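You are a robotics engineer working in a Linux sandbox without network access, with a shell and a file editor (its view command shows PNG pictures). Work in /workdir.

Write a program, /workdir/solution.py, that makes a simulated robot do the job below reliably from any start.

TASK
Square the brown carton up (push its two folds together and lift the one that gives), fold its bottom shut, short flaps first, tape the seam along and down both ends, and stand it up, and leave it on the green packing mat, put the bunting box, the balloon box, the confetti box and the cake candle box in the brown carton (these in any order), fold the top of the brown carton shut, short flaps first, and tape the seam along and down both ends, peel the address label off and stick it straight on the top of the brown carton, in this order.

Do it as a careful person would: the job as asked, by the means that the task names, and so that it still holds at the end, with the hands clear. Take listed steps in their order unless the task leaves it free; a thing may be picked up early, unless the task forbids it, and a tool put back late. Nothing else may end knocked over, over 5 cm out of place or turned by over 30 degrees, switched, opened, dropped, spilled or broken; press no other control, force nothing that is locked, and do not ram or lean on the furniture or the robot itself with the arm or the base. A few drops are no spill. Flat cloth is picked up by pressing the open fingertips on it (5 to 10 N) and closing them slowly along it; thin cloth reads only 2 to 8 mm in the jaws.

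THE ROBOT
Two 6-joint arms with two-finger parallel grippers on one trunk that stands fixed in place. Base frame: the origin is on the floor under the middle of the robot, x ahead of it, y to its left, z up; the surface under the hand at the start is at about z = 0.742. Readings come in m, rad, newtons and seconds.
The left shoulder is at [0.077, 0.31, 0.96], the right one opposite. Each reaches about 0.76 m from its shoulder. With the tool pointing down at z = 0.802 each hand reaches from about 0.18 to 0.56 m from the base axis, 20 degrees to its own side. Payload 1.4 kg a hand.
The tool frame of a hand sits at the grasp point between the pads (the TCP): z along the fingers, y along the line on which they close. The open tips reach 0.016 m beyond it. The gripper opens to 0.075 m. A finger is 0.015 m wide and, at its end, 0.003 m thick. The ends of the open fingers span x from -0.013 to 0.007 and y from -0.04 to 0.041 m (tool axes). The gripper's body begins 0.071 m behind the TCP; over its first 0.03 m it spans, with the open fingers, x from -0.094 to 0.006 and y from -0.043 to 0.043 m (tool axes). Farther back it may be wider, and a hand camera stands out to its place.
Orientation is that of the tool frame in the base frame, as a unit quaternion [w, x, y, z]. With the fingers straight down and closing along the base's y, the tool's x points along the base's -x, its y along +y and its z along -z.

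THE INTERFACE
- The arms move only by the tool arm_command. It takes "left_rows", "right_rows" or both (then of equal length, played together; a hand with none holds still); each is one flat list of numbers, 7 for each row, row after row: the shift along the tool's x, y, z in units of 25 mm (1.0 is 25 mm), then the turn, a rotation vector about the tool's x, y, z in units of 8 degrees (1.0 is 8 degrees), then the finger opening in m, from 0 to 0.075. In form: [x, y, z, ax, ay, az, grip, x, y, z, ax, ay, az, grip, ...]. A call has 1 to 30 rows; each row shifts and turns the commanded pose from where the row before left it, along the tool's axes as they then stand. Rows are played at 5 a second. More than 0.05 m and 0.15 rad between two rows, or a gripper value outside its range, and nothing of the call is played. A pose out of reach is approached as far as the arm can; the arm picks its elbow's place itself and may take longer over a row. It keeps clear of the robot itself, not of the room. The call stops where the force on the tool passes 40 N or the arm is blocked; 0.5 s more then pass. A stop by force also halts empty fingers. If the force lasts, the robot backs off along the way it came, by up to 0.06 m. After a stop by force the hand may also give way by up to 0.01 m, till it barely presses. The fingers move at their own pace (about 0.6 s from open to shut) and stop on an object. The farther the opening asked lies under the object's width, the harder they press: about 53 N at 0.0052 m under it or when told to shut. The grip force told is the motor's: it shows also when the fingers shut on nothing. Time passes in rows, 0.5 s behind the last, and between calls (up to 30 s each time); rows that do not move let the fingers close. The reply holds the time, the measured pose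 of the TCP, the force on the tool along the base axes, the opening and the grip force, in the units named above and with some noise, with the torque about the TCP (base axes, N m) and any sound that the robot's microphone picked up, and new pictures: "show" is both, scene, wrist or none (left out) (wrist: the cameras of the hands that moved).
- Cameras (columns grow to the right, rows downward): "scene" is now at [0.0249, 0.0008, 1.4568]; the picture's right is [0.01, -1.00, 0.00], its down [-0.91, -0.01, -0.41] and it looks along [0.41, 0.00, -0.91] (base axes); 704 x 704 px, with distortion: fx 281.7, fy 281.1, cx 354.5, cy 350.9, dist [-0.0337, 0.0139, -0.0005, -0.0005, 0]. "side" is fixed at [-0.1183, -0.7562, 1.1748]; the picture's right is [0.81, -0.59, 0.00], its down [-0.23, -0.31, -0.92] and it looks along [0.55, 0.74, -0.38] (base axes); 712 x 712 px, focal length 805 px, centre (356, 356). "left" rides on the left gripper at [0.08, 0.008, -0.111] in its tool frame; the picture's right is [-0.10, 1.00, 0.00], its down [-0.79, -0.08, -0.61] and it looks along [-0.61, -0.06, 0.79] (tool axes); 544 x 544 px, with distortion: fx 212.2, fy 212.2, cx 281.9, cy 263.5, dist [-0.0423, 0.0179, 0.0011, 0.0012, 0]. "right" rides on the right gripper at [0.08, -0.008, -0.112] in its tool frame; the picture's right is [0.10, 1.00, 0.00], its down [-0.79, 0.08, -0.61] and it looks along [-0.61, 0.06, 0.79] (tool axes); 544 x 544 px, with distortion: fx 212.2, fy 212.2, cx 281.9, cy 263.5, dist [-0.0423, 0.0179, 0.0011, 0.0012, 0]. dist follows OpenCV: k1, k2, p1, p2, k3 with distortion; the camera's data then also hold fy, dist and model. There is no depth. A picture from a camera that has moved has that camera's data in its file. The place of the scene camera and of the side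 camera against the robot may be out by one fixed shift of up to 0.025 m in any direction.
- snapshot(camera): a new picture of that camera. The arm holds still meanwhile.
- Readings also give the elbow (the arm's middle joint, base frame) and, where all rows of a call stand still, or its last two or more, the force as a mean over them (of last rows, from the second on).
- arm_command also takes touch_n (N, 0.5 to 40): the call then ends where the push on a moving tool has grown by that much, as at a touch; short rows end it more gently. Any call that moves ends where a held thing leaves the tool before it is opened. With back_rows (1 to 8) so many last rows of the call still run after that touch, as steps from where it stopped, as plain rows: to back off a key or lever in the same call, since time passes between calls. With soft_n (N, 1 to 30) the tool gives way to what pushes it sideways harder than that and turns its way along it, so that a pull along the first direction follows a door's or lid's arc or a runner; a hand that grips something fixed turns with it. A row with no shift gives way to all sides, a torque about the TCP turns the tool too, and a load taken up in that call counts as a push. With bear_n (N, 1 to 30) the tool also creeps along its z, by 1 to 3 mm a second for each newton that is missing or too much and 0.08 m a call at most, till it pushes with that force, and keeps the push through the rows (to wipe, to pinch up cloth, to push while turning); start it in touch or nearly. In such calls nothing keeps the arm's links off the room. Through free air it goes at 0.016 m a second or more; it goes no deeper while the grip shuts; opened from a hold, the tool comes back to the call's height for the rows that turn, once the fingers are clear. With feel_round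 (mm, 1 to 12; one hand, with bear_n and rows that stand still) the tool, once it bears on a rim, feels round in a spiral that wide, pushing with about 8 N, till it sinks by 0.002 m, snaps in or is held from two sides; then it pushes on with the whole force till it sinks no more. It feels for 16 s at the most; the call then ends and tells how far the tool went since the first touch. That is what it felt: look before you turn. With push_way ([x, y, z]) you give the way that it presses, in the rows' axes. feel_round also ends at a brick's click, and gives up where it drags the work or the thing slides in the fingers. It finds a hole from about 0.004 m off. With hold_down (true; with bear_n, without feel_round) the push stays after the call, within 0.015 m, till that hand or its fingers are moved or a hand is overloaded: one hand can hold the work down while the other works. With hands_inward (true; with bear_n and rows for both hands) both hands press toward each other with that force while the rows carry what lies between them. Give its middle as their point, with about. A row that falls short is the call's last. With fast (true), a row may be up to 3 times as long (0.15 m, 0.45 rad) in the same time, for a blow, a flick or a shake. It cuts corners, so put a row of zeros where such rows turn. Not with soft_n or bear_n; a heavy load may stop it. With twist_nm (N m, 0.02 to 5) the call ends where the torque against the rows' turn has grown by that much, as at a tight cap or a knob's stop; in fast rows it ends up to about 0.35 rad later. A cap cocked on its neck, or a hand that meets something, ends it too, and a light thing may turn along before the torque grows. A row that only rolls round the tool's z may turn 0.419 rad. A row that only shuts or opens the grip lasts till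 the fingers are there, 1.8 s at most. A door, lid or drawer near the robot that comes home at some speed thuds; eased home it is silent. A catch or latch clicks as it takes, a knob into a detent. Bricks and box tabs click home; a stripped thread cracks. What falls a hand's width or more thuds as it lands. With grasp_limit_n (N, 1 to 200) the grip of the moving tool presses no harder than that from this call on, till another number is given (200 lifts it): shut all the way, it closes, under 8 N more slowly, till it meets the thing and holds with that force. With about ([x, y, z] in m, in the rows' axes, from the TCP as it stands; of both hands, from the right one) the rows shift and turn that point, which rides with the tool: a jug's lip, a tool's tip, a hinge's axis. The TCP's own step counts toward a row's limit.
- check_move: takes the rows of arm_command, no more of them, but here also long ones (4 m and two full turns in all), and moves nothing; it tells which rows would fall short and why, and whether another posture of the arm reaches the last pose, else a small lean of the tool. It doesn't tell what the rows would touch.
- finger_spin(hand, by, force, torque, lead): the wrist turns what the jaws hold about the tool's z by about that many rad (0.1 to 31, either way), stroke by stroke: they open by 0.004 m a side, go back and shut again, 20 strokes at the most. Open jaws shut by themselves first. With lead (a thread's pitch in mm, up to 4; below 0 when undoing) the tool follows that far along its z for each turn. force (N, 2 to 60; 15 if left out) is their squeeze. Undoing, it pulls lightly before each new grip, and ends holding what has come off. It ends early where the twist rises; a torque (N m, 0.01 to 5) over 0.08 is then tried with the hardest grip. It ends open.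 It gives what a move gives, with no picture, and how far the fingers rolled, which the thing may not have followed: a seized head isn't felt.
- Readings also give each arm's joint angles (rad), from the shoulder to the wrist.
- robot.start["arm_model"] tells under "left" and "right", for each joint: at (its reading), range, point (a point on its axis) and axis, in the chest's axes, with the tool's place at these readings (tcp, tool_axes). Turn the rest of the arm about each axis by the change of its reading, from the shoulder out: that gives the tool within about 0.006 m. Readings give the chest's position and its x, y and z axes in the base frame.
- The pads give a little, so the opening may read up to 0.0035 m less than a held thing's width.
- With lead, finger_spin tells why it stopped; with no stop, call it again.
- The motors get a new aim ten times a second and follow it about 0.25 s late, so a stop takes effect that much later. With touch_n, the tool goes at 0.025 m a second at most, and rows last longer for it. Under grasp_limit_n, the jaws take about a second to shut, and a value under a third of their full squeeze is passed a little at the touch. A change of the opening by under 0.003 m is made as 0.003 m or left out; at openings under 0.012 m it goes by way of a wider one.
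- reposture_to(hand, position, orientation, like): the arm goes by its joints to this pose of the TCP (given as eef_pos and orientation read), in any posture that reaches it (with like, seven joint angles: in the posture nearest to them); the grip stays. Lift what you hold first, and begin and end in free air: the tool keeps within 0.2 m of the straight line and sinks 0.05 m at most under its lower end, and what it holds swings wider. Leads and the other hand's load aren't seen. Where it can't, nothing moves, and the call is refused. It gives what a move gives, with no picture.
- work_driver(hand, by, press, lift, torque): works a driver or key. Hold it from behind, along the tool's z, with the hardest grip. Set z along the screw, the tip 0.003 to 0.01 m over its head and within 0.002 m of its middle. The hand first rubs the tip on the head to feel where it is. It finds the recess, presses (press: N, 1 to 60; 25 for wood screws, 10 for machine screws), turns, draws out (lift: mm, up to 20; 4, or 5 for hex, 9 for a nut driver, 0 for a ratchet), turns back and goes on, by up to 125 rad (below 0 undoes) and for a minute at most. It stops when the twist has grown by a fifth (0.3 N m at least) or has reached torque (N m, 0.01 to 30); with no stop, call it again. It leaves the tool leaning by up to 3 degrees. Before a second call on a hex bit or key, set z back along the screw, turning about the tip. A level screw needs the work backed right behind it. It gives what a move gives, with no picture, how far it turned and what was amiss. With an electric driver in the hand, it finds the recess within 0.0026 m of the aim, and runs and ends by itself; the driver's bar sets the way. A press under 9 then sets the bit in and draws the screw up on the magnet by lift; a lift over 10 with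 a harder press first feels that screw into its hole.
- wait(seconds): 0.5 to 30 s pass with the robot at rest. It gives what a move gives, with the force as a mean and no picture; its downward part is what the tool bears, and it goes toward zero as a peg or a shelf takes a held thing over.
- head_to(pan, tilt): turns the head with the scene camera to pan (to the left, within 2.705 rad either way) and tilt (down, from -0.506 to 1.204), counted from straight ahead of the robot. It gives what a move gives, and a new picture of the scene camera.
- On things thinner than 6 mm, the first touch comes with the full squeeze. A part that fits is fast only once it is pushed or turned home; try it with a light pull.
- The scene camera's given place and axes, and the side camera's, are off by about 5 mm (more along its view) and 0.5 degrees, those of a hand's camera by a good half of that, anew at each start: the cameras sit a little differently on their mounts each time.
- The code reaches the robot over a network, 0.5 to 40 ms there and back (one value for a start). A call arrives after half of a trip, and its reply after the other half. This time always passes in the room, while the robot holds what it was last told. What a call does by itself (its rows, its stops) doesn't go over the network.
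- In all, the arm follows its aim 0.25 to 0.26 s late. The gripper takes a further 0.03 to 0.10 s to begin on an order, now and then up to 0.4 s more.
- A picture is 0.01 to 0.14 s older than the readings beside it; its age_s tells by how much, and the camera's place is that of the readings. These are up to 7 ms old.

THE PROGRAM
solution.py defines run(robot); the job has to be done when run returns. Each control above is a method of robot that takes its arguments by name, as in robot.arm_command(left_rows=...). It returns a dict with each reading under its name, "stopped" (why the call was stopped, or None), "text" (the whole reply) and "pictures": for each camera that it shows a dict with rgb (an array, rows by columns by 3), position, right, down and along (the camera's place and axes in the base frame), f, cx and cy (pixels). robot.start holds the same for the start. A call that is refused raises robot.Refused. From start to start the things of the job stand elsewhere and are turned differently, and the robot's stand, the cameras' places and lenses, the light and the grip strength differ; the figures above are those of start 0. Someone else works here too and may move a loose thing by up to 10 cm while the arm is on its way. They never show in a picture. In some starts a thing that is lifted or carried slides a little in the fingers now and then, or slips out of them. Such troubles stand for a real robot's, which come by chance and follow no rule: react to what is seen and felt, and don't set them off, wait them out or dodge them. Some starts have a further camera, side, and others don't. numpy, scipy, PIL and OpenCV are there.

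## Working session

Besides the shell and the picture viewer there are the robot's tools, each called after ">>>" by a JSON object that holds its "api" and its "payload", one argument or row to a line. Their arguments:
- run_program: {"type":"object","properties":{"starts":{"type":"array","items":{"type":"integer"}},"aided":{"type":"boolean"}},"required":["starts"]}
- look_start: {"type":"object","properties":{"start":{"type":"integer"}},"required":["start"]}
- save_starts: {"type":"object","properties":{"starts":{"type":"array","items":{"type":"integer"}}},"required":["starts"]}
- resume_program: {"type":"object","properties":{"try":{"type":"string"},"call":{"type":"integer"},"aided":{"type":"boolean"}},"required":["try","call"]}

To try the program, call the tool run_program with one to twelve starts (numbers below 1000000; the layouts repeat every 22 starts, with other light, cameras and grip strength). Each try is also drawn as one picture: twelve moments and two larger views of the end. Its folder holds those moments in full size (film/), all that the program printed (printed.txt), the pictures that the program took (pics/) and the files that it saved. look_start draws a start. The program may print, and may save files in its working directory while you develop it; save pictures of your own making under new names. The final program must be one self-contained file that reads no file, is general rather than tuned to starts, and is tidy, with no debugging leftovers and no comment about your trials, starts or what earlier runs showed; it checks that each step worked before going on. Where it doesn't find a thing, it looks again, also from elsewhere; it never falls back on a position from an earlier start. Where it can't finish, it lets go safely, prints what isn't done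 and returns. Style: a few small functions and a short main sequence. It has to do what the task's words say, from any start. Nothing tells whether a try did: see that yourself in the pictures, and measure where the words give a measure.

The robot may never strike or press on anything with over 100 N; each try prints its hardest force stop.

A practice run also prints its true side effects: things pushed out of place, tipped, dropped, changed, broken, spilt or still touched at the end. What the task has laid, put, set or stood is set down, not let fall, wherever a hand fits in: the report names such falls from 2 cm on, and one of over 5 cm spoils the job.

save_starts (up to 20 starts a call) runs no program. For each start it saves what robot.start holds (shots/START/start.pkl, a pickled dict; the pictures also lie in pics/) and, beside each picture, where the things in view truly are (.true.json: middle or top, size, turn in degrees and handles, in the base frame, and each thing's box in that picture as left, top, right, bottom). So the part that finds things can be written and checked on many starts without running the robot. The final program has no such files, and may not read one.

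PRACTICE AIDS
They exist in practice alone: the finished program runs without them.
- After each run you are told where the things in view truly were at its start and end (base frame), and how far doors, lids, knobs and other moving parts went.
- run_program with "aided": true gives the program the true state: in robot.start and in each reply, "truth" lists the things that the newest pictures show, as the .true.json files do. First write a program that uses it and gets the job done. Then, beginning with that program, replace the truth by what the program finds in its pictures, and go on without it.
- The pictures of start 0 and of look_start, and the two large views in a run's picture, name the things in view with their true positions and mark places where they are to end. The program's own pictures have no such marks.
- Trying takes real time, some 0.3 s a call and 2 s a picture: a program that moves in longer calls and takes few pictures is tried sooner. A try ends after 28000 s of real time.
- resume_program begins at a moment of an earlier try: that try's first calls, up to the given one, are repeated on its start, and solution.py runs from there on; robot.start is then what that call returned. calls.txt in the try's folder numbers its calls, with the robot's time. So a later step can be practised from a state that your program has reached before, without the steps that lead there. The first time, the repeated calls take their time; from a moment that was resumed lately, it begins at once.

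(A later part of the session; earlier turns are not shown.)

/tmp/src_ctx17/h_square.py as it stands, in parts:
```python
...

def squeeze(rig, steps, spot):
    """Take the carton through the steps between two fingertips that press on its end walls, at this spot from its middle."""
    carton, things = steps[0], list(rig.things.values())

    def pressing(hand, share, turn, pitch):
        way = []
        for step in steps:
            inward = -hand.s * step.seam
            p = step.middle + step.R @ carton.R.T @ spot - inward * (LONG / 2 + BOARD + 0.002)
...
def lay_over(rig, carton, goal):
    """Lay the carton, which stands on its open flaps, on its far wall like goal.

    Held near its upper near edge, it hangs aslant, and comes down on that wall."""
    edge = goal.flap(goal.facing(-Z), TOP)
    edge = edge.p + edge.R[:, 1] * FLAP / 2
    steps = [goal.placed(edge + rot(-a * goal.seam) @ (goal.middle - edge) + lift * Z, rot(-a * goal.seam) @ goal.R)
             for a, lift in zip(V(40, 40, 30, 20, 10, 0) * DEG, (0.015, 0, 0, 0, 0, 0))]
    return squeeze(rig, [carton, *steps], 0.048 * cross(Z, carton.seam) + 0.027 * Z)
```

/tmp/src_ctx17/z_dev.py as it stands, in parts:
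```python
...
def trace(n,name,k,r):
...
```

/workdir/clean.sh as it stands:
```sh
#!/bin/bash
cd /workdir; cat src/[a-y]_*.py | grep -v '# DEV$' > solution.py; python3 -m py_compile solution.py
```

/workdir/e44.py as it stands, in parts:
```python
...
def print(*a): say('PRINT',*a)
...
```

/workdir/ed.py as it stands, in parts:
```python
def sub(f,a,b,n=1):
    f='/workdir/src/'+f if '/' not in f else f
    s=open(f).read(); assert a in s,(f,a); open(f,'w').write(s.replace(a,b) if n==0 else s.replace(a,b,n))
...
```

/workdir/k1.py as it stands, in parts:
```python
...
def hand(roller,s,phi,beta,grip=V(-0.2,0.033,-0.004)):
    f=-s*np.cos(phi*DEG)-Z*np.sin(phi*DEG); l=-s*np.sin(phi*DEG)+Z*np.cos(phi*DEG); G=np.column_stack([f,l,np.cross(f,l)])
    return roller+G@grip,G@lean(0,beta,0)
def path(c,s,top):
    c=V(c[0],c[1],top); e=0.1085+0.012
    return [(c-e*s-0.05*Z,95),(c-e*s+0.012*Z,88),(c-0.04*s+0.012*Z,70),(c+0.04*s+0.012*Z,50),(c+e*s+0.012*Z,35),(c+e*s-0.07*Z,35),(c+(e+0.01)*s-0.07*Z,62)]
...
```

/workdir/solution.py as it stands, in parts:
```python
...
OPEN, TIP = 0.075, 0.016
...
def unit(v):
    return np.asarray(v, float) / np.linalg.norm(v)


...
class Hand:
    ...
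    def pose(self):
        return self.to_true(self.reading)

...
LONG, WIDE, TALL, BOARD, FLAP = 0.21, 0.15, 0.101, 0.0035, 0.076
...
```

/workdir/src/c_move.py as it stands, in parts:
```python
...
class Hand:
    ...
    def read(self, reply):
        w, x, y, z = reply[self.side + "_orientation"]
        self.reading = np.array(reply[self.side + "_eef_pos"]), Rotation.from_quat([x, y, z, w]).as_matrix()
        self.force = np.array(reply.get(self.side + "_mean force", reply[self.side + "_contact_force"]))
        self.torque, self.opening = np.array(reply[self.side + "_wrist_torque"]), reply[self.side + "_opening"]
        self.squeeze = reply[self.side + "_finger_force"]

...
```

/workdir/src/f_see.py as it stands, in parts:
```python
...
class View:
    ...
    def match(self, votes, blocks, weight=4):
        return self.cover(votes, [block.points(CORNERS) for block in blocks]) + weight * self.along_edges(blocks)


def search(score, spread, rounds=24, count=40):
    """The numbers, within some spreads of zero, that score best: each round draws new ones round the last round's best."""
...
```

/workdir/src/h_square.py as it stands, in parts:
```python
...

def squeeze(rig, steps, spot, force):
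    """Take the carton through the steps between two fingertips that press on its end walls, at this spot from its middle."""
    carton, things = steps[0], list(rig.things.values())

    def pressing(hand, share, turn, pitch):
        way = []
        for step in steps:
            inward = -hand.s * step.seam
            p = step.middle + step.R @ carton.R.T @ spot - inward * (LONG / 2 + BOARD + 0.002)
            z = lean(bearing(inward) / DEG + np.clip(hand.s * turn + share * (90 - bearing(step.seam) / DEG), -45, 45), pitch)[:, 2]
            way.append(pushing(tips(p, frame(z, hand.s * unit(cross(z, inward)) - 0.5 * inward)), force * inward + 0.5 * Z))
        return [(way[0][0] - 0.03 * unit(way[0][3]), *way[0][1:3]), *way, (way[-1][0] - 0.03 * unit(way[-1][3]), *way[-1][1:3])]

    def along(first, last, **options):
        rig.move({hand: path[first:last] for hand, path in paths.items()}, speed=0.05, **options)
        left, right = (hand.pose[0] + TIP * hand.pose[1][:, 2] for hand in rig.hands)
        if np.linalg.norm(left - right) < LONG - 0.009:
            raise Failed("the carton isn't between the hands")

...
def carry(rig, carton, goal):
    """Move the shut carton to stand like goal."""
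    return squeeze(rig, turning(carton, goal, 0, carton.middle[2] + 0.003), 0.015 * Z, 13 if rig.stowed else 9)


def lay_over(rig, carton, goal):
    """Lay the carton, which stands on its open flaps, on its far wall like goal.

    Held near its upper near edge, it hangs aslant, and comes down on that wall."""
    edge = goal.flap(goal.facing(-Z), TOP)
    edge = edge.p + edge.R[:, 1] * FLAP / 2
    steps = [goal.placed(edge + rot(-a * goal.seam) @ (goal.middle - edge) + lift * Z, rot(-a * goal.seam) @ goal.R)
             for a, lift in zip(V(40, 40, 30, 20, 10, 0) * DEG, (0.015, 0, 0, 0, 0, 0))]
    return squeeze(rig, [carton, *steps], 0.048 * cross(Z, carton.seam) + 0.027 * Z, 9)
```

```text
truly, at the end (base frame, m): brown carton middle [0.327, 0.042, 0.868], turned -124.0 degrees; bunting box middle [0.423, 0.324, 0.755], turned -180.0 degrees; brown carton inside top [0.391, 0.0, 0.913], turned -124.0 degrees; balloon box middle [0.322, -0.599, 0.758], turned 90.0 degrees; confetti box middle [0.347, -0.484, 0.757], turned 10.0 degrees; cake candle box middle [0.31, 0.316, 0.751], turned -127.0 degrees; address label middle [0.581, 0.296, 0.816], turned -109.0 degrees; red tape gun middle [0.5, -0.426, 0.769], turned -85.0 degrees; brown carton right wall middle [0.33, -0.092, 0.868], turned to 87.4 degrees (shut 90.0, open 0.0)
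truly, parts that move: brown carton left bottom flap turns from 90 (shut) to 0 (open) degrees: 0 at the start, 0 to 133 on the way, 89.7 at the end; brown carton front bottom flap turns from 90 (shut) to 0 (open) degrees: 0 at the start, -1.5 to 90.3 on the way, 90 at the end; brown carton left top flap turns from 90 (shut) to 0 (open) degrees: 0 at the start, -0.1 to 0 on the way, -0 at the end; brown carton back bottom flap turns from 90 (shut) to 0 (open) degrees: 0 at the start, -68.9 to 90.3 on the way, 90 at the end; brown carton left wall turns from 90 (shut) to 0 (open) degrees: 2 at the start, 2 to 135 on the way, 87.4 at the end; brown carton front top flap turns from 90 (shut) to 0 (open) degrees: 0 at the start, -0.1 to 2.7 on the way, 1.4 at the end; brown carton back wall turns from 90 (shut) to 0 (open) degrees: 178 at the start, 45 to 178 on the way, 92.6 at the end; brown carton back top flap turns from 90 (shut) to 0 (open) degrees: 0 at the start, 0 to 2.7 on the way, 1.3 at the end
DONE

start 36: the program ran to its end; ended at 1173 s after 560 calls; force stops 0; side effects: none; picture: runs/103_start36/film.png
truly, at the start (base frame, m): brown carton middle [0.466, 0.066, 0.744], turned -99.0 degrees; green packing mat top [0.485, 0.05, 0.742], turned -90.0 degrees; bunting box middle [0.396, 0.405, 0.755], turned -124.0 degrees; brown carton inside top [0.422, 0.073, 0.82], turned -99.0 degrees; balloon box middle [0.387, -0.247, 0.758], turned 121.0 degrees; confetti box middle [0.386, -0.353, 0.757], turned -24.0 degrees; cake candle box middle [0.562, 0.428, 0.751], turned -167.0 degrees; address label middle [0.704, 0.33, 0.816], turned -119.0 degrees; brown carton back bottom flap middle [0.354, -0.067, 0.753], turned to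 0.0 degrees (shut 90.0, open 0.0); brown carton right bottom flap middle [0.353, -0.098, 0.746], turned to -0.0 degrees (shut 90.0, open 0.0); brown carton front bottom flap middle [0.378, 0.08, 0.744], turned to 0.0 degrees (shut 90.0, open 0.0); brown carton back wall middle [0.442, -0.082, 0.753], turned to 178.0 degrees (shut 90.0, open 0.0); brown carton left bottom flap middle [0.387, 0.11, 0.75], turned to 0.0 degrees (shut 90.0, open 0.0); brown carton left wall middle [0.471, 0.096, 0.75], turned to 2.0 degrees (shut 90.0, open 0.0); brown carton back top flap middle [0.529, -0.096, 0.753], turned to 0.0 degrees (shut 90.0, open 0.0); brown carton front top flap middle [0.553, 0.052, 0.744], turned to 0.0 degrees (shut 90.0, open 0.0)
truly, at the end (base frame, m): brown carton middle [0.335, -0.028, 0.868], turned -88.0 degrees; green packing mat top [0.485, 0.05, 0.742], turned -90.0 degrees; bunting box middle [0.396, 0.405, 0.755], turned -124.0 degrees; brown carton inside top [0.411, -0.025, 0.913], turned -88.0 degrees; balloon box middle [0.375, -0.473, 0.758], turned 90.0 degrees; confetti box middle [0.386, -0.353, 0.757], turned -24.0 degrees; cake candle box middle [0.513, 0.427, 0.751], turned -166.0 degrees; address label middle [0.704, 0.33, 0.816], turned -119.0 degrees; red tape gun middle [0.476, -0.422, 0.769], turned -84.0 degrees; brown carton right wall middle [0.416, -0.135, 0.868], turned to 87.4 degrees (shut 90.0, open 0.0)
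truly, parts that move: brown carton back bottom flap turns from 90 (shut) to 0 (open) degrees: 0 at the start, -68.2 to 90.3 on the way, 89.9 at the end; brown carton right bottom flap turns from 90 (shut) to 0 (open) degrees: -0 at the start, -0 to 125.9 on the way, 89.7 at the end; brown carton front bottom flap turns from 90 (shut) to 0 (open) degrees: 0 at the start, -2.5 to 90.3 on the way, 89.9 at the end; brown carton back wall turns from 90 (shut) to 0 (open) degrees: 178 at the start, 45 to 178 on the way, 92.6 at the end; brown carton left bottom flap turns from 90 (shut) to 0 (open) degrees: 0 at the start, 0 to 129 on the way, 89.7 at the end; brown carton left wall turns from 90 (shut) to 0 (open) degrees: 2 at the start, 2 to 135 on the way, 87.4 at the end; brown carton back top flap turns from 90 (shut) to 0 (open) degrees: 0 at the start, 0 to 2.5 on the way, 1.1 at the end; brown carton front top flap turns from 90 (shut) to 0 (open) degrees: 0 at the start, -1.1 to 4.4 on the way, 0.9 at the end
DONE

start 37: the program ran to its end; ended at 1195 s after 588 calls; force stops 0; side effects: none; picture: runs/103_start37/film.png
truly, at the start (base frame, m): brown carton middle [0.512, 0.117, 0.744], turned -122.0 degrees; green packing mat top [0.485, 0.05, 0.742], turned -90.0 degrees; bunting box middle [0.383, 0.353, 0.755], turned -53.0 degrees; brown carton inside top [0.474, 0.141, 0.82], turned -122.0 degrees; balloon box middle [0.394, -0.223, 0.758], turned -117.0 degrees; confetti box middle [0.405, -0.345, 0.757], turned 170.0 degrees; cake candle box middle [0.509, 0.333, 0.751], turned -150.0 degrees; address label middle [0.698, 0.319, 0.816], turned -67.0 degrees; brown carton left bottom flap middle [0.456, 0.188, 0.75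], turned to 0.0 degrees (shut 90.0, open 0.0); brown carton right bottom flap middle [0.344, 0.01, 0.746], turned to -0.0 degrees (shut 90.0, open 0.0); brown carton front bottom flap middle [0.437, 0.164, 0.744], turned to 0.0 degrees (shut 90.0, open 0.0); brown carton back bottom flap middle [0.357, 0.038, 0.753], turned to 0.0 degrees (shut 90.0, open 0.0); brown carton back wall middle [0.432, -0.01, 0.753], turned to 178.0 degrees (shut 90.0, open 0.0); brown carton left wall middle [0.528, 0.143, 0.75], turned to 2.0 degrees (shut 90.0, open 0.0); brown carton back top flap middle [0.507, -0.057, 0.753], turned to 0.0 degrees (shut 90.0, open 0.0); brown carton left top flap middle [0.6, 0.097, 0.75], turned to 0.0 degrees (shut 90.0, open 0.0)
truly, at the end (base frame, m): brown carton middle [0.339, -0.028, 0.868], turned -87.0 degrees; green packing mat top [0.485, 0.05, 0.742], turned -90.0 degrees; bunting box middle [0.417, 0.402, 0.755], turned -53.0 degrees; brown carton inside top [0.416, -0.024, 0.913], turned -87.0 degrees; balloon box middle [0.373, -0.477, 0.758], turned -91.0 degrees; confetti box middle [0.394, -0.376, 0.757], turned 91.0 degrees; cake candle box middle [0.534, 0.375, 0.751], turned 0.0 degrees; address label middle [0.698, 0.319, 0.816], turned -67.0 degrees; red tape gun middle [0.482, -0.423, 0.769], turned -84.0 degrees; brown carton right wall middle [0.421, -0.134, 0.868], turned to 87.4 degrees (shut 90.0, open 0.0)
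truly, parts that move: brown carton left bottom flap turns from 90 (shut) to 0 (open) degrees: 0 at the start, 0 to 131.2 on the way, 89.7 at the end; brown carton right bottom flap turns from 90 (shut) to 0 (open) degrees: -0 at the start, -0 to 124.6 on the way, 89.7 at the end; brown carton front bottom flap turns from 90 (shut) to 0 (open) degrees: 0 at the start, -1.8 to 90.3 on the way, 90 at the end; brown carton back bottom flap turns from 90 (shut) to 0 (open) degrees: 0 at the start, -66.3 to 90.3 on the way, 90 at the end; brown carton back wall turns from 90 (shut) to 0 (open) degrees: 178 at the start, 45 to 178 on the way, 92.6 at the end; brown carton left wall turns from 90 (shut) to 0 (open) degrees: 2 at the start, 2 to 87.5 on the way, 87.4 at the end; brown carton back top flap turns from 90 (shut) to 0 (open) degrees: 0 at the start, 0 to 2 on the way, 1.1 at the end; brown carton left top flap turns from 90 (shut) to 0 (open) degrees: 0 at the start, -0.1 to 0 on the way, -0.1 at the end
DONE

start 45: the program ran to its end; ended at 1160 s after 583 calls; force stops 0; side effects: none; picture: runs/103_start45/film.png
truly, at the start (base frame, m): brown carton middle [0.467, 0.039, 0.744], turned -58.0 degrees; green packing mat top [0.485, 0.0, 0.742], turned -90.0 degrees; bunting box middle [0.349, 0.441, 0.755], turned -11.0 degrees; brown carton inside top [0.429, 0.015, 0.82], turned -58.0 degrees; balloon box middle [0.385, -0.303, 0.758], turned 75.0 degrees; confetti box middle [0.4, -0.411, 0.757], turned 112.0 degrees; cake candle box middle [0.435, 0.296, 0.751], turned -22.0 degrees; address label middle [0.622, 0.313, 0.816], turned -90.0 degrees; brown carton front bottom flap middle [0.392, -0.008, 0.744], turned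 to 0.0 degrees (shut 90.0, open 0.0); brown carton left bottom flap middle [0.379, 0.019, 0.75], turned to 0.0 degrees (shut 90.0, open 0.0); brown carton back bottom flap middle [0.471, -0.136, 0.753], turned to 0.0 degrees (shut 90.0, open 0.0); brown carton right bottom flap middle [0.49, -0.159, 0.746], turned to -0.0 degrees (shut 90.0, open 0.0); brown carton left wall middle [0.451, 0.064, 0.75], turned to 2.0 degrees (shut 90.0, open 0.0); brown carton back wall middle [0.546, -0.089, 0.753], turned to 178.0 degrees (shut 90.0, open 0.0); brown carton right wall middle [0.562, -0.114, 0.746], turned to 2.0 degrees (shut 90.0, open 0.0); brown carton left top flap middle [0.523, 0.109, 0.75], turned to 0.0 degrees (shut 90.0, open 0.0)
truly, at the end (base frame, m): brown carton middle [0.34, -0.031, 0.868], turned -88.0 degrees; bunting box middle [0.349, 0.441, 0.755], turned -11.0 degrees; brown carton inside top [0.417, -0.028, 0.913], turned -88.0 degrees; balloon box middle [0.373, -0.529, 0.758], turned 91.0 degrees; confetti box middle [0.4, -0.411, 0.757], turned 112.0 degrees; cake candle box middle [0.434, 0.3, 0.751], turned -89.0 degrees; address label middle [0.622, 0.313, 0.816], turned -90.0 degrees; red tape gun middle [0.497, -0.424, 0.769], turned -86.0 degrees; brown carton right wall middle [0.42, -0.138, 0.868], turned to 87.4 degrees (shut 90.0, open 0.0)
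truly, parts that move: brown carton front bottom flap turns from 90 (shut) to 0 (open) degrees: 0 at the start, -1.5 to 90.3 on the way, 90 at the end; brown carton left bottom flap turns from 90 (shut) to 0 (open) degrees: 0 at the start, 0 to 133 on the way, 89.7 at the end; brown carton back bottom flap turns from 90 (shut) to 0 (open) degrees: 0 at the start, -66.2 to 90.3 on the way, 90 at the end; brown carton right bottom flap turns from 90 (shut) to 0 (open) degrees: -0 at the start, -0 to 127.6 on the way, 89.7 at the end; brown carton left wall turns from 90 (shut) to 0 (open) degrees: 2 at the start, 2 to 135 on the way, 87.4 at the end; brown carton back wall turns from 90 (shut) to 0 (open) degrees: 178 at the start, 45 to 178 on the way, 92.6 at the end; brown carton right wall turns from 90 (shut) to 0 (open) degrees: 2 at the start, 2 to 135 on the way, 87.4 at the end; brown carton left top flap turns from 90 (shut) to 0 (open) degrees: 0 at the start, -0.2 to 0 on the way, -0 at the end
DONE

start 47: the program ran to its end; ended at 1252 s after 592 calls; force stops 0; side effects: none; picture: runs/103_start47/film.png
truly, at the start (base frame, m): brown carton middle [0.448, 0.086, 0.744], turned -63.0 degrees; green packing mat top [0.435, 0.1, 0.742], turned -90.0 degrees; bunting box middle [0.426, 0.36, 0.756], turned -153.0 degrees; brown carton inside top [0.408, 0.066, 0.82], turned -63.0 degrees; balloon box middle [0.351, -0.224, 0.758], turned 168.0 degrees; confetti box middle [0.337, -0.373, 0.757], turned -120.0 degrees; cake candle box middle [0.457, 0.517, 0.751], turned -14.0 degrees; address label middle [0.562, 0.404, 0.816], turned -77.0 degrees; brown carton front bottom flap middle [0.368, 0.046, 0.744], turned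 to 0.0 degrees (shut 90.0, open 0.0); brown carton left bottom flap middle [0.358, 0.075, 0.75], turned to 0.0 degrees (shut 90.0, open 0.0); brown carton back bottom flap middle [0.435, -0.088, 0.753], turned to 0.0 degrees (shut 90.0, open 0.0); brown carton left wall middle [0.434, 0.113, 0.75], turned to 2.0 degrees (shut 90.0, open 0.0); brown carton back wall middle [0.515, -0.048, 0.753], turned to 178.0 degrees (shut 90.0, open 0.0); brown carton left top flap middle [0.51, 0.151, 0.75], turned to 0.0 degrees (shut 90.0, open 0.0); brown carton front top flap middle [0.527, 0.125, 0.744], turned to 0.0 degrees (shut 90.0, open 0.0); brown carton back top flap middle [0.594, -0.009, 0.753], turned to 0.0 degrees (shut 90.0, open 0.0)
truly, at the end (base frame, m): brown carton middle [0.334, -0.027, 0.868], turned -88.0 degrees; green packing mat top [0.435, 0.1, 0.742], turned -90.0 degrees; bunting box middle [0.427, 0.401, 0.755], turned -92.0 degrees; brown carton inside top [0.411, -0.024, 0.913], turned -88.0 degrees; balloon box middle [0.347, -0.475, 0.758], turned 91.0 degrees; confetti box middle [0.337, -0.373, 0.757], turned -120.0 degrees; cake candle box middle [0.457, 0.517, 0.751], turned -14.0 degrees; address label middle [0.562, 0.404, 0.816], turned -77.0 degrees; red tape gun middle [0.49, -0.425, 0.769], turned -86.0 degrees; brown carton right wall middle [0.416, -0.134, 0.868], turned to 87.4 degrees (shut 90.0, open 0.0)
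truly, parts that move: brown carton front bottom flap turns from 90 (shut) to 0 (open) degrees: 0 at the start, -1.5 to 90.3 on the way, 89.9 at the end; brown carton left bottom flap turns from 90 (shut) to 0 (open) degrees: 0 at the start, 0 to 135 on the way, 89.7 at the end; brown carton back bottom flap turns from 90 (shut) to 0 (open) degrees: 0 at the start, -71.3 to 90.3 on the way, 89.9 at the end; brown carton left wall turns from 90 (shut) to 0 (open) degrees: 2 at the start, 2 to 87.5 on the way, 87.4 at the end; brown carton back wall turns from 90 (shut) to 0 (open) degrees: 178 at the start, 45 to 178 on the way, 92.6 at the end; brown carton left top flap turns from 90 (shut) to 0 (open) degrees: 0 at the start, -0.1 to 0 on the way, -0 at the end; brown carton front top flap turns from 90 (shut) to 0 (open) degrees: 0 at the start, -0.1 to 3.9 on the way, 1 at the end; brown carton back top flap turns from 90 (shut) to 0 (open) degrees: 0 at the start, 0 to 2.3 on the way, 1.3 at the end
DONE

start 35: the program ran to its end; ended at 1166 s after 571 calls; force stops 0; side effects: none; picture: runs/103_start35/film.png
truly, at the start (base frame, m): brown carton middle [0.51, 0.074, 0.744], turned -54.0 degrees; green packing mat top [0.485, 0.1, 0.742], turned -90.0 degrees; bunting box middle [0.336, 0.378, 0.755], turned -166.0 degrees; brown carton inside top [0.474, 0.048, 0.82], turned -54.0 degrees; balloon box middle [0.379, -0.191, 0.758], turned -129.0 degrees; confetti box middle [0.376, -0.373, 0.757], turned -128.0 degrees; cake candle box middle [0.437, 0.372, 0.751], turned 138.0 degrees; address label middle [0.551, 0.414, 0.816], turned -91.0 degrees; brown carton left bottom flap middle [0.423, 0.049, 0.75], turned to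 0.0 degrees (shut 90.0, open 0.0); brown carton front bottom flap middle [0.438, 0.022, 0.744], turned to 0.0 degrees (shut 90.0, open 0.0); brown carton back bottom flap middle [0.525, -0.1, 0.753], turned to 0.0 degrees (shut 90.0, open 0.0); brown carton left wall middle [0.492, 0.098, 0.75], turned to 2.0 degrees (shut 90.0, open 0.0); brown carton back wall middle [0.597, -0.048, 0.753], turned to 178.0 degrees (shut 90.0, open 0.0); brown carton left top flap middle [0.561, 0.148, 0.75], turned to 0.0 degrees (shut 90.0, open 0.0); label feeder middle [0.577, 0.413, 0.777], turned -91.0 degrees; brown carton front top flap middle [0.582, 0.125, 0.744], turned to 0.0 degrees (shut 90.0, open 0.0)
truly, at the end (base frame, m): brown carton middle [0.343, -0.031, 0.868], turned -86.0 degrees; green packing mat top [0.485, 0.1, 0.742], turned -90.0 degrees; bunting box middle [0.336, 0.422, 0.755], turned 0.0 degrees; brown carton inside top [0.42, -0.026, 0.913], turned -86.0 degrees; balloon box middle [0.374, -0.477, 0.758], turned -90.0 degrees; confetti box middle [0.376, -0.373, 0.757], turned -128.0 degrees; cake candle box middle [0.427, 0.441, 0.751], turned 137.0 degrees; address label middle [0.551, 0.414, 0.816], turned -91.0 degrees; red tape gun middle [0.495, -0.425, 0.769], turned -85.0 degrees; label feeder middle [0.577, 0.413, 0.777], turned -91.0 degrees; brown carton right wall middle [0.427, -0.136, 0.868], turned to 87.4 degrees (shut 90.0, open 0.0)
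truly, parts that move: brown carton left bottom flap turns from 90 (shut) to 0 (open) degrees: 0 at the start, 0 to 130.1 on the way, 89.7 at the end; brown carton front bottom flap turns from 90 (shut) to 0 (open) degrees: 0 at the start, -0.6 to 90.3 on the way, 89.9 at the end; brown carton back bottom flap turns from 90 (shut) to 0 (open) degrees: 0 at the start, -68.5 to 90.3 on the way, 89.9 at the end; brown carton left wall turns from 90 (shut) to 0 (open) degrees: 2 at the start, 2 to 135 on the way, 87.4 at the end; brown carton back wall turns from 90 (shut) to 0 (open) degrees: 178 at the start, 45 to 178 on the way, 92.6 at the end; brown carton left top flap turns from 90 (shut) to 0 (open) degrees: 0 at the start, -0.1 to 0 on the way, -0.1 at the end; brown carton front top flap turns from 90 (shut) to 0 (open) degrees: 0 at the start, 0 to 3.9 on the way, 0.8 at the end; brown carton back top flap turns from 90 (shut) to 0 (open) degrees: 0 at the start, -0.2 to 1.9 on the way, 1 at the end
DONE

start 22: the program ran to its end; ended at 1280 s after 607 calls; force stops 0; side effects: none; picture: runs/103_start22/film.png
truly, at the start (base frame, m): brown carton middle [0.422, -0.05, 0.744], turned -65.0 degrees; green packing mat top [0.435, -0.05, 0.742], turned -90.0 degrees; bunting box middle [0.388, 0.4, 0.755], turned 133.0 degrees; brown carton inside top [0.382, -0.069, 0.82], turned -65.0 degrees; balloon box middle [0.3, -0.303, 0.759], turned 137.0 degrees; confetti box middle [0.323, -0.421, 0.757], turned 43.0 degrees; cake candle box middle [0.39, 0.204, 0.751], turned -85.0 degrees; address label middle [0.647, 0.21, 0.816], turned -52.0 degrees; brown carton left bottom flap middle [0.333, -0.059, 0.75], turned to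 0.0 degrees (shut 90.0, open 0.0); brown carton front bottom flap middle [0.342, -0.087, 0.744], turned to 0.0 degrees (shut 90.0, open 0.0); brown carton left wall middle [0.41, -0.023, 0.75], turned to 2.0 degrees (shut 90.0, open 0.0); brown carton back bottom flap middle [0.405, -0.223, 0.753], turned to 0.0 degrees (shut 90.0, open 0.0); brown carton back wall middle [0.486, -0.186, 0.753], turned to 178.0 degrees (shut 90.0, open 0.0); brown carton left top flap middle [0.487, 0.013, 0.75], turned to 0.0 degrees (shut 90.0, open 0.0); brown carton front top flap middle [0.503, -0.012, 0.744], turned to 0.0 degrees (shut 90.0, open 0.0); brown carton back top flap middle [0.566, -0.148, 0.753], turned to 0.0 degrees (shut 90.0, open 0.0)
truly, at the end (base frame, m): brown carton middle [0.346, -0.027, 0.868], turned -87.0 degrees; green packing mat top [0.435, -0.05, 0.742], turned -90.0 degrees; bunting box middle [0.388, 0.4, 0.755], turned 133.0 degrees; brown carton inside top [0.423, -0.024, 0.913], turned -87.0 degrees; balloon box middle [0.305, -0.527, 0.758], turned 91.0 degrees; confetti box middle [0.323, -0.421, 0.757], turned 43.0 degrees; cake candle box middle [0.386, 0.276, 0.751], turned -89.0 degrees; address label middle [0.647, 0.21, 0.816], turned -52.0 degrees; red tape gun middle [0.49, -0.424, 0.769], turned -84.0 degrees; brown carton right wall middle [0.428, -0.134, 0.868], turned to 87.4 degrees (shut 90.0, open 0.0)
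truly, parts that move: brown carton left bottom flap turns from 90 (shut) to 0 (open) degrees: 0 at the start, 0 to 132.1 on the way, 89.7 at the end; brown carton front bottom flap turns from 90 (shut) to 0 (open) degrees: 0 at the start, -2.9 to 90.3 on the way, 89.9 at the end; brown carton left wall turns from 90 (shut) to 0 (open) degrees: 2 at the start, 2 to 119.8 on the way, 87.4 at the end; brown carton back bottom flap turns from 90 (shut) to 0 (open) degrees: 0 at the start, -69.6 to 90.3 on the way, 89.9 at the end; brown carton back wall turns from 90 (shut) to 0 (open) degrees: 178 at the start, 45 to 178 on the way, 92.6 at the end; brown carton left top flap turns from 90 (shut) to 0 (open) degrees: 0 at the start, -0.1 to 0 on the way, -0.1 at the end; brown carton front top flap turns from 90 (shut) to 0 (open) degrees: 0 at the start, -1.1 to 3.8 on the way, 1.2 at the end; brown carton back top flap turns from 90 (shut) to 0 (open) degrees: 0 at the start, 0 to 2.2 on the way, 1.1 at the end
DONE

start 39: the program ran to its end; ended at 1251 s after 600 calls; force stops 0; side effects: none; picture: runs/103_start39/film.png
truly, at the start (base frame, m): brown carton middle [0.546, 0.187, 0.744], turned -90.0 degrees; green packing mat top [0.485, 0.1, 0.742], turned -90.0 degrees; bunting box middle [0.423, 0.453, 0.755], turned 89.0 degrees; brown carton inside top [0.501, 0.187, 0.82], turned -90.0 degrees; balloon box middle [0.364, -0.168, 0.758], turned -145.0 degrees; confetti box middle [0.395, -0.278, 0.757], turned 14.0 degrees; cake candle box middle [0.375, 0.36, 0.751], turned -85.0 degrees; address label middle [0.605, 0.421, 0.816], turned -100.0 degrees; brown carton back bottom flap middle [0.458, 0.036, 0.753], turned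 to 0.0 degrees (shut 90.0, open 0.0); brown carton right bottom flap middle [0.462, 0.006, 0.746], turned to -0.0 degrees (shut 90.0, open 0.0); brown carton left bottom flap middle [0.46, 0.216, 0.75], turned to 0.0 degrees (shut 90.0, open 0.0); brown carton front bottom flap middle [0.457, 0.186, 0.744], turned to 0.0 degrees (shut 90.0, open 0.0); brown carton back wall middle [0.547, 0.037, 0.753], turned to 178.0 degrees (shut 90.0, open 0.0); brown carton left wall middle [0.545, 0.217, 0.75], turned to 2.0 degrees (shut 90.0, open 0.0); brown carton left top flap middle [0.63, 0.218, 0.75], turned to 0.0 degrees (shut 90.0, open 0.0); brown carton back top flap middle [0.635, 0.038, 0.753], turned to 0.0 degrees (shut 90.0, open 0.0)
truly, at the end (base frame, m): brown carton middle [0.342, -0.028, 0.868], turned -87.0 degrees; green packing mat top [0.485, 0.1, 0.742], turned -90.0 degrees; bunting box middle [0.423, 0.453, 0.755], turned 89.0 degrees; brown carton inside top [0.419, -0.024, 0.913], turned -87.0 degrees; balloon box middle [0.374, -0.446, 0.758], turned -91.0 degrees; confetti box middle [0.338, -0.345, 0.757], turned 14.0 degrees; cake candle box middle [0.372, 0.55, 0.751], turned -89.0 degrees; address label middle [0.605, 0.421, 0.816], turned -100.0 degrees; red tape gun middle [0.486, -0.424, 0.769], turned -84.0 degrees; brown carton right wall middle [0.425, -0.134, 0.868], turned to 87.4 degrees (shut 90.0, open 0.0)
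truly, parts that move: brown carton back bottom flap turns from 90 (shut) to 0 (open) degrees: 0 at the start, -69.2 to 90.3 on the way, 89.9 at the end; brown carton right bottom flap turns from 90 (shut) to 0 (open) degrees: -0 at the start, -0 to 125.1 on the way, 89.7 at the end; brown carton left bottom flap turns from 90 (shut) to 0 (open) degrees: 0 at the start, 0 to 133 on the way, 89.7 at the end; brown carton front bottom flap turns from 90 (shut) to 0 (open) degrees: 0 at the start, -1.8 to 90.3 on the way, 89.9 at the end; brown carton back wall turns from 90 (shut) to 0 (open) degrees: 178 at the start, 45 to 178 on the way, 92.6 at the end; brown carton left wall turns from 90 (shut) to 0 (open) degrees: 2 at the start, 2 to 87.7 on the way, 87.4 at the end; brown carton left top flap turns from 90 (shut) to 0 (open) degrees: 0 at the start, -0.1 to 0 on the way, -0.1 at the end; brown carton back top flap turns from 90 (shut) to 0 (open) degrees: 0 at the start, -1.2 to 2.2 on the way, 1.4 at the end
DONE

start 42: the program ran to its end; ended at 840 s after 423 calls; force stops 0; side effects: post carton is still touched; picture: runs/103_start42/film.png
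truly, at the start (base frame, m): brown carton middle [0.5, 0.034, 0.744], turned -100.0 degrees; green packing mat top [0.485, 0.0, 0.742], turned -90.0 degrees; bunting box middle [0.458, 0.395, 0.755], turned 149.0 degrees; brown carton inside top [0.456, 0.042, 0.82], turned -100.0 degrees; balloon box middle [0.328, -0.268, 0.758], turned 11.0 degrees; confetti box middle [0.378, -0.389, 0.757], turned -134.0 degrees; cake candle box middle [0.347, 0.3, 0.751], turned -82.0 degrees; address label middle [0.576, 0.301, 0.816], turned -88.0 degrees; brown carton back bottom flap middle [0.385, -0.098, 0.753], turned to 0.0 degrees (shut 90.0, open 0.0); brown carton right bottom flap middle [0.384, -0.128, 0.746], turned to -0.0 degrees (shut 90.0, open 0.0); brown carton left bottom flap middle [0.422, 0.079, 0.75], turned to 0.0 degrees (shut 90.0, open 0.0); brown carton back wall middle [0.473, -0.114, 0.753], turned to 178.0 degrees (shut 90.0, open 0.0); brown carton front bottom flap middle [0.412, 0.05, 0.744], turned to 0.0 degrees (shut 90.0, open 0.0); brown carton left wall middle [0.505, 0.063, 0.75], turned to 2.0 degrees (shut 90.0, open 0.0); brown carton back top flap middle [0.56, -0.13, 0.753], turned to 0.0 degrees (shut 90.0, open 0.0); label feeder middle [0.602, 0.302, 0.777], turned -88.0 degrees
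truly, at the end (base frame, m): brown carton middle [0.177, -0.019, 0.822], turned -90.0 degrees; green packing mat top [0.485, 0.0, 0.742], turned -90.0 degrees; bunting box middle [0.458, 0.395, 0.755], turned 149.0 degrees; brown carton inside top [0.229, -0.019, 0.894], turned -90.0 degrees; balloon box middle [0.35, -0.498, 0.758], turned 89.0 degrees; confetti box middle [0.378, -0.389, 0.757], turned -134.0 degrees; cake candle box middle [0.347, 0.3, 0.751], turned -82.0 degrees; address label middle [0.576, 0.301, 0.816], turned -88.0 degrees; red tape gun middle [0.487, -0.424, 0.769], turned -85.0 degrees; brown carton right wall middle [0.248, -0.128, 0.853], turned to 88.8 degrees (shut 90.0, open 0.0); brown carton right bottom flap middle [0.229, -0.089, 0.896], turned to 89.7 degrees (shut 90.0, open 0.0); brown carton right top flap middle [0.282, -0.127, 0.775], turned to 0.4 degrees (shut 90.0, open 0.0); brown carton left wall middle [0.248, 0.086, 0.853], turned to 88.8 degrees (shut 90.0, open 0.0)
truly, parts that move: brown carton back bottom flap turns from 90 (shut) to 0 (open) degrees: 0 at the start, -71.4 to 90.3 on the way, 89.9 at the end; brown carton right bottom flap turns from 90 (shut) to 0 (open) degrees: -0 at the start, -0 to 126.9 on the way, 89.7 at the end; brown carton left bottom flap turns from 90 (shut) to 0 (open) degrees: 0 at the start, 0 to 126.3 on the way, 89.7 at the end; brown carton back wall turns from 90 (shut) to 0 (open) degrees: 178 at the start, 45 to 178 on the way, 91.2 at the end; brown carton front bottom flap turns from 90 (shut) to 0 (open) degrees: 0 at the start, -2.7 to 90.3 on the way, 89.9 at the end; brown carton left wall turns from 90 (shut) to 0 (open) degrees: 2 at the start, 2 to 112.7 on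 the way, 88.8 at the end; brown carton back top flap turns from 90 (shut) to 0 (open) degrees: 0 at the start, 0 to 2.8 on the way, 1.3 at the end; brown carton left top flap turns from 90 (shut) to 0 (open) degrees: 0 at the start, -0.1 to 0.5 on the way, 0.4 at the end
DONE
```

```bash
cd /workdir; ./clean.sh; for d in runs/103_*; do echo "== $d: $(grep TRIAL $d/log.txt | awk '{printf "%s/%s:%s ",$2,$3,$4}')"; done; cat runs/103_*/log.txt | grep TRIAL | awk '{print $2,$3,$4}' | sort | uniq -c; grep -h FAILED runs/103_*/log.txt
```

```text
== runs/103_start22: 13/108:ok 17/108:ok 9/90:ok 13/90:ok 13/108:ok 9/108:FAILED 17/108:ok 9/90:FAILED 13/90:ok 
== runs/103_start35: 13/108:ok 9/90:ok 13/90:ok 13/108:ok 9/108:FAILED 17/108:ok 9/90:ok 13/90:ok 13/108:ok 
== runs/103_start36: 13/108:ok 9/90:FAILED 13/90:ok 13/108:ok 9/108:FAILED 17/108:ok 9/90:FAILED 13/90:ok 13/108:ok 
== runs/103_start37: 13/108:ok 13/108:ok 9/108:ok 17/108:ok 9/90:FAILED 13/90:ok 13/108:FAILED 9/108:FAILED 17/108:ok 
== runs/103_start39: 13/108:ok 17/108:ok 9/90:FAILED 13/90:ok 13/108:ok 9/108:FAILED 17/108:ok 9/90:ok 13/90:ok 
== runs/103_start41: 13/108:ok 13/90:ok 13/108:ok 9/108:FAILED 17/108:ok 9/90:FAILED 13/90:ok 13/108:ok 9/108:FAILED 
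== runs/103_start42: 13/108:ok 9/90:FAILED carry/failed:a carry/failed:a carry/failed:a carry/failed:a carry/failed:a carry/failed:a carry/failed:a 
== runs/103_start45: 13/108:ok 13/108:FAILED 9/108:FAILED 17/108:ok 9/90:FAILED 13/90:ok 13/108:ok 9/108:ok 17/108:ok 
== runs/103_start46: 13/108:ok 13/108:ok 9/108:FAILED 17/108:ok 9/90:FAILED 13/90:ok 13/108:ok 9/108:FAILED 17/108:ok 
== runs/103_start47: 13/108:ok 9/90:FAILED 13/90:ok 13/108:ok 9/108:FAILED 17/108:ok 9/90:FAILED 13/90:ok 13/108:ok 
== runs/103_start50: 13/108:ok 13/90:ok 13/108:ok 9/108:ok 17/108:ok 9/90:FAILED 13/90:ok 13/108:ok 9/108:FAILED 
== runs/103_start56: 13/108:ok 9/90:ok 13/90:ok 13/108:ok 9/108:FAILED 17/108:ok 9/90:FAILED 13/90:ok 13/108:ok 
      2 13 108 FAILED
     30 13 108 ok
     19 13 90 ok
     16 17 108 ok
     13 9 108 FAILED
      3 9 108 ok
     13 9 90 FAILED
      5 9 90 ok
      7 carry failed a
TRIAL 9 108 FAILED 489 [ 0.464 -0.06   0.868] 110 at 497 the carton isn't between the hands
TRIAL 9 90 FAILED 554 [ 0.467 -0.03   0.868] 93 at 563 the carton isn't between the hands
TRIAL 9 108 FAILED 426 [ 0.47  -0.057  0.868] 108 at 434 the carton isn't between the hands
TRIAL 9 90 FAILED 307 [ 0.467 -0.027  0.868] 89 at 318 the carton isn't between the hands
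TRIAL 9 108 FAILED 407 [ 0.468 -0.057  0.868] 109 at 416 the carton isn't between the hands
TRIAL 9 90 FAILED 473 [ 0.47  -0.026  0.868] 91 at 485 the carton isn't between the hands
TRIAL 9 90 FAILED 441 [ 0.468 -0.028  0.868] 91 at 449 the carton isn't between the hands
TRIAL 13 108 FAILED 507 [ 0.467 -0.058  0.868] 109 at 515 the carton isn't between the hands
TRIAL 9 108 FAILED 540 [ 0.462 -0.06   0.868] 107 at 547 the carton isn't between the hands
TRIAL 9 90 FAILED 391 [ 0.469 -0.027  0.868] 90 at 399 the carton isn't between the hands
TRIAL 9 108 FAILED 486 [ 0.47  -0.057  0.868] 108 at 497 the carton isn't between the hands
TRIAL 9 108 FAILED 380 [ 0.47  -0.057  0.868] 108 at 388 the carton isn't between the hands
TRIAL 9 90 FAILED 445 [ 0.464 -0.027  0.868] 91 at 453 the carton isn't between the hands
TRIAL 9 108 FAILED 540 [ 0.469 -0.057  0.868] 108 at 548 the carton isn't between the hands
TRIAL 9 90 FAILED 321 [ 0.468 -0.029  0.868] 90 at 329 the carton isn't between the hands
TRIAL 13 108 FAILED 341 [ 0.469 -0.056  0.868] 107 at 349 the carton isn't between the hands
TRIAL 9 108 FAILED 374 [ 0.468 -0.056  0.868] 106 at 382 the carton isn't between the hands
TRIAL 9 90 FAILED 438 [ 0.454 -0.025  0.868] 91 at 446 the carton isn't between the hands
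TRIAL 9 108 FAILED 355 [ 0.47  -0.059  0.868] 108 at 363 the carton isn't between the hands
TRIAL 9 90 FAILED 421 [ 0.47  -0.027  0.868] 90 at 429 the carton isn't between the hands
TRIAL 9 108 FAILED 517 [ 0.468 -0.06   0.868] 109 at 529 the carton isn't between the hands
TRIAL 9 90 FAILED 350 [ 0.469 -0.026  0.868] 90 at 358 the carton isn't between the hands
TRIAL 9 108 FAILED 445 [ 0.472 -0.055  0.868] 108 at 453 the carton isn't between the hands
TRIAL 9 90 FAILED 509 [ 0.465 -0.026  0.868] 90 at 520 the carton isn't between the hands
TRIAL 9 90 FAILED 559 [ 0.469 -0.027  0.868] 90 at 567 the carton isn't between the hands
TRIAL 9 108 FAILED 654 [ 0.469 -0.059  0.868] 108 at 665 the carton isn't between the hands
TRIAL 9 108 FAILED 486 [ 0.467 -0.055  0.868] 107 at 494 the carton isn't between the hands
TRIAL 9 90 FAILED 551 [ 0.467 -0.026  0.868] 89 at 559 the carton isn't between the hands
```

```bash
cd /workdir && python3 - <<'E'
import re,glob,numpy as np
rows=[]
for d in sorted(glob.glob('runs/103_*')):
    log=open(d+'/log.txt').read().split('\n'); tr={int(l.split()[0]):l for l in open(d+'/trace.txt') if l[0].isdigit()}
    for i,l in enumerate(log):
        m=re.match(r'TRIAL (\d+) (\d+) (\w+) (\d+)',l)
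        if not m: continue
        F,psi,res,n=int(m[1]),int(m[2]),m[3],int(m[4])
        al=[tr[k] for k in range(n+1,n+14) if k in tr and 'along' in tr[k] and 'rows' in tr[k]][:2]
        v=[np.array([int(x) for x in re.findall(r'-?\d+',' '.join(re.findall(r'\[(.*?)\]',a)))]) for a in al]
        hang=[x for x in log[max(0,i-4):i] if 'hanging' in x]; s=''
        if hang and res=='ok':
            h=re.search(r'C \[(.*?)\] y(\S+) t(\d+)',hang[-1])
            if h: s='C %s y%s t%s'%h.groups()
        rows.append((F,psi,res,d[-2:],'sq d %.0f f %.0f/%.0f dz %d | hang d %.0f f %.0f/%.0f L %s R %s %s'%(np.linalg.norm(v[0][:3]-v[0][6:9]),np.linalg.norm(v[0][3:6]),np.linalg.norm(v[0][9:]),v[0][2]-v[0][8],np.linalg.norm(v[1][:3]-v[1][6:9]),np.linalg.norm(v[1][3:6]),np.linalg.norm(v[1][9:]),v[1][:3],v[1][6:9],s)))
for r in sorted(rows):
    if r[0]==17 or (r[0]==13 and r[1]==108 and (r[2]!='ok' or r[3] in('37','45','46'))) or (r[0]==9 and r[3] in('37','45','50')): print(*r)
E
```

```text
9 90 FAILED 37 sq d 211 f 8/7 dz 2 | hang d 195 f 1/1 L [410  70 963] R [ 412 -125  962] 
9 90 FAILED 45 sq d 213 f 6/7 dz 3 | hang d 198 f 1/1 L [413  72 967] R [ 410 -126  960] 
9 90 FAILED 50 sq d 213 f 8/8 dz 2 | hang d 197 f 1/1 L [412  71 963] R [ 410 -126  959] 
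9 108 FAILED 37 sq d 212 f 9/10 dz 8 | hang d 197 f 1/1 L [412  72 967] R [ 410 -125  961] 
9 108 FAILED 45 sq d 213 f 6/6 dz 1 | hang d 198 f 1/1 L [411  72 963] R [ 410 -126  964] 
9 108 FAILED 50 sq d 213 f 9/6 dz 5 | hang d 214 f 7/8 L [417  80 955] R [ 418 -134  955] 
9 108 ok 37 sq d 211 f 10/11 dz 7 | hang d 212 f 8/8 L [421  79 957] R [ 416 -133  953] C 0.378, -0.026, 0.95 y-89.0 t133
9 108 ok 45 sq d 211 f 10/9 dz 4 | hang d 213 f 8/8 L [419  79 954] R [ 417 -134  954] C 0.382, -0.029, 0.954 y-89.0 t135
9 108 ok 50 sq d 212 f 7/8 dz 3 | hang d 214 f 8/9 L [420  80 954] R [ 417 -134  954] C 0.373, -0.029, 0.95 y-88.0 t131
13 108 FAILED 37 sq d 209 f 14/12 dz 7 | hang d 187 f 3/3 L [408  67 968] R [ 406 -120  964] 
13 108 FAILED 45 sq d 210 f 14/11 dz 5 | hang d 188 f 1/1 L [408  66 969] R [ 403 -122  967] 
13 108 ok 37 sq d 209 f 13/13 dz 2 | hang d 210 f 10/11 L [420  78 958] R [ 414 -132  959] C 0.376, -0.026, 0.954 y-90.0 t132
13 108 ok 37 sq d 210 f 14/13 dz 4 | hang d 211 f 10/11 L [418  78 956] R [ 414 -133  956] C 0.376, -0.027, 0.952 y-89.0 t132
13 108 ok 45 sq d 209 f 13/14 dz 2 | hang d 210 f 12/12 L [423  78 954] R [ 414 -132  958] C 0.385, -0.027, 0.953 y-91.0 t132
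13 108 ok 45 sq d 210 f 14/11 dz 6 | hang d 210 f 12/12 L [420  80 955] R [ 416 -130  956] C 0.386, -0.027, 0.963 y-89.0 t140
13 108 ok 46 sq d 211 f 13/13 dz 3 | hang d 211 f 11/11 L [421  79 955] R [ 414 -132  956] C 0.377, -0.025, 0.955 y-90.0 t130
13 108 ok 46 sq d 211 f 13/13 dz 5 | hang d 211 f 11/12 L [418  79 956] R [ 415 -132  956] C 0.378, -0.026, 0.955 y-89.0 t133
13 108 ok 46 sq d 213 f 15/14 dz 2 | hang d 211 f 11/12 L [420  79 956] R [ 411 -132  958] C 0.376, -0.025, 0.955 y-91.0 t131
17 108 ok 22 sq d 208 f 17/15 dz 0 | hang d 208 f 14/14 L [419  76 956] R [ 414 -132  962] C 0.38, -0.028, 0.957 y-89.0 t133
17 108 ok 22 sq d 208 f 18/18 dz 5 | hang d 209 f 15/15 L [423  78 956] R [ 417 -131  957] C 0.386, -0.026, 0.964 y-89.0 t138
17 108 ok 35 sq d 210 f 20/19 dz 2 | hang d 210 f 15/16 L [418  79 954] R [ 418 -131  961] C 0.38, -0.029, 0.96 y-89.0 t136
17 108 ok 36 sq d 208 f 20/20 dz 7 | hang d 209 f 16/16 L [418  77 958] R [ 417 -132  957] C 0.372, -0.027, 0.962 y-88.0 t137
17 108 ok 37 sq d 208 f 18/15 dz 7 | hang d 208 f 15/15 L [419  78 958] R [ 414 -130  956] C 0.378, -0.026, 0.954 y-89.0 t134
17 108 ok 37 sq d 208 f 18/16 dz 7 | hang d 209 f 15/15 L [420  78 958] R [ 412 -131  956] C 0.376, -0.026, 0.961 y-90.0 t136
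17 108 ok 39 sq d 208 f 19/16 dz 10 | hang d 208 f 15/15 L [419  76 960] R [ 414 -132  953] C 0.377, -0.028, 0.96 y-89.0 t138
17 108 ok 39 sq d 208 f 19/16 dz 10 | hang d 209 f 15/15 L [417  76 960] R [ 416 -133  955] C 0.377, -0.029, 0.961 y-89.0 t137
17 108 ok 41 sq d 207 f 18/17 dz 3 | hang d 208 f 14/14 L [419  77 958] R [ 415 -131  959] C 0.382, -0.026, 0.957 y-90.0 t134
17 108 ok 45 sq d 208 f 16/15 dz 10 | hang d 210 f 14/14 L [418  77 962] R [ 412 -133  956] C 0.379, -0.03, 0.96 y-89.0 t136
17 108 ok 45 sq d 208 f 18/16 dz 4 | hang d 210 f 14/15 L [416  77 956] R [ 416 -133  958] C 0.382, -0.03, 0.959 y-88.0 t135
17 108 ok 46 sq d 209 f 17/14 dz 1 | hang d 209 f 15/15 L [422  78 956] R [ 415 -131  957] C 0.382, -0.025, 0.963 y-90.0 t138
17 108 ok 46 sq d 210 f 18/17 dz 1 | hang d 209 f 14/15 L [422  80 955] R [ 410 -129  957] C 0.381, -0.022, 0.958 y-92.0 t136
17 108 ok 47 sq d 209 f 18/17 dz 7 | hang d 209 f 15/16 L [417  78 954] R [ 418 -131  957] C 0.374, -0.028, 0.955 y-88.0 t131
17 108 ok 50 sq d 208 f 18/17 dz 6 | hang d 210 f 15/15 L [416  78 955] R [ 416 -132  957] C 0.372, -0.029, 0.958 y-88.0 t136
17 108 ok 56 sq d 209 f 18/16 dz 7 | hang d 208 f 14/15 L [422  77 958] R [ 414 -131  955] C 0.374, -0.026, 0.955 y-91.0 t132
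```

```bash
cd /workdir && python3 - <<'E'
from ed import *
f='src/h_square.py'
sub(f,'def squeeze(rig, steps, spot, force):','def squeeze(rig, steps, spot):')
sub(f,'force * inward + 0.5 * Z','17 * inward + 0.5 * Z')
sub(f,'''        left, right = (hand.pose[0] + TIP * hand.pose[1][:, 2] for hand in rig.hands)
        if np.linalg.norm(left - right) < LONG - 0.009:
''','''        if max(hand.force @ unit(path[last - 1][3]) for hand, path in paths.items()) > -6:
''')
sub(f,', 13 if rig.stowed else 9)',')')
sub(f,'+ 0.027 * Z, 9)','+ 0.027 * Z)')
E
./clean.sh; diff /tmp/solution_102.py solution.py; timeout 300 python3 k18.py 2>&1 | cut -c1-200 | tail -30
```

```text
1437c1437
<             way.append(pushing(tips(p, frame(z, hand.s * unit(cross(z, inward)) - 0.5 * inward)), 13 * inward + 0.5 * Z))
---
>             way.append(pushing(tips(p, frame(z, hand.s * unit(cross(z, inward)) - 0.5 * inward)), 17 * inward + 0.5 * Z))
1442c1442
<         if max(hand.force @ unit(path[last - 1][3]) for hand, path in paths.items()) > -5:
---
>         if max(hand.force @ unit(path[last - 1][3]) for hand, path in paths.items()) > -6:
0 [ 0.435 -0.05 ] 4s 2; 5; 6; 2; 5; 5; 1; 1
1 [0.485 0.   ] 4s 3; 5; 6; 2; 5; 5; 1; 1
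2 [0.485 0.   ] 4s 2; 5; 6; 2; 5; 5; 1; 1
3 [0.435 0.1  ] 4s 2; 5; 6; 2; 5; 5; 1; 1
4 [0.585 0.1  ] 7s 4; 5; 6; 2; 5; 5; 1; 1
5 [0.435 0.   ] 4s 2; 5; 6; 2; 5; 5; 1; 1
6 [ 0.485 -0.05 ] 4s 3; 5; 6; 2; 5; 5; 1; 1
7 [0.435 0.05 ] 4s 2; 5; 6; 2; 5; 5; 1; 1
8 [0.535 0.05 ] 4s 3; 5; 6; 2; 5; 5; 1; 1
9 [ 0.535 -0.05 ] 4s 2; 5; 6; 2; 5; 5; 1; 1
10 [ 0.535 -0.05 ] 4s 3; 5; 6; 2; 5; 5; 1; 1
11 [0.535 0.05 ] 4s 1; 5; 6; 2; 5; 5; 1; 1
12 [0.485 0.1  ] 4s 3; 5; 6; 2; 5; 5; 1; 1
13 [0.485 0.1  ] 4s 3; 5; 6; 2; 5; 5; 1; 1
14 [0.485 0.05 ] 7s 2; 5; 6; 2; 5; 5; 1; 1
15 [0.485 0.05 ] 5s 4; 5; 6; 2; 5; 5; 1; 1
16 [ 0.485 -0.1  ] 4s 3; 5; 6; 2; 5; 5; 1; 1
17 [0.485 0.1  ] 4s 3; 5; 6; 2; 5; 5; 1; 1
18 [0.435 0.   ] 4s 1; 6; 6; 2; 5; 5; 1; 1
19 [ 0.435 -0.05 ] 4s 2; 5; 6; 2; 5; 5; 1; 1
20 [0.485 0.   ] 4s 1; 5; 6; 2; 5; 5; 1; 1
21 [0.485 0.05 ] 4s 2; 5; 6; 2; 5; 5; 1; 1
```

```bash
cd /workdir && cp solution.py /tmp/solution_104.py && grep -c DEV solution.py; grep -n "truth\|open(" solution.py | head
```

```text
0
302:    """One arm: its last commanded pose, and what is known of how its readings differ from the truth."""
```

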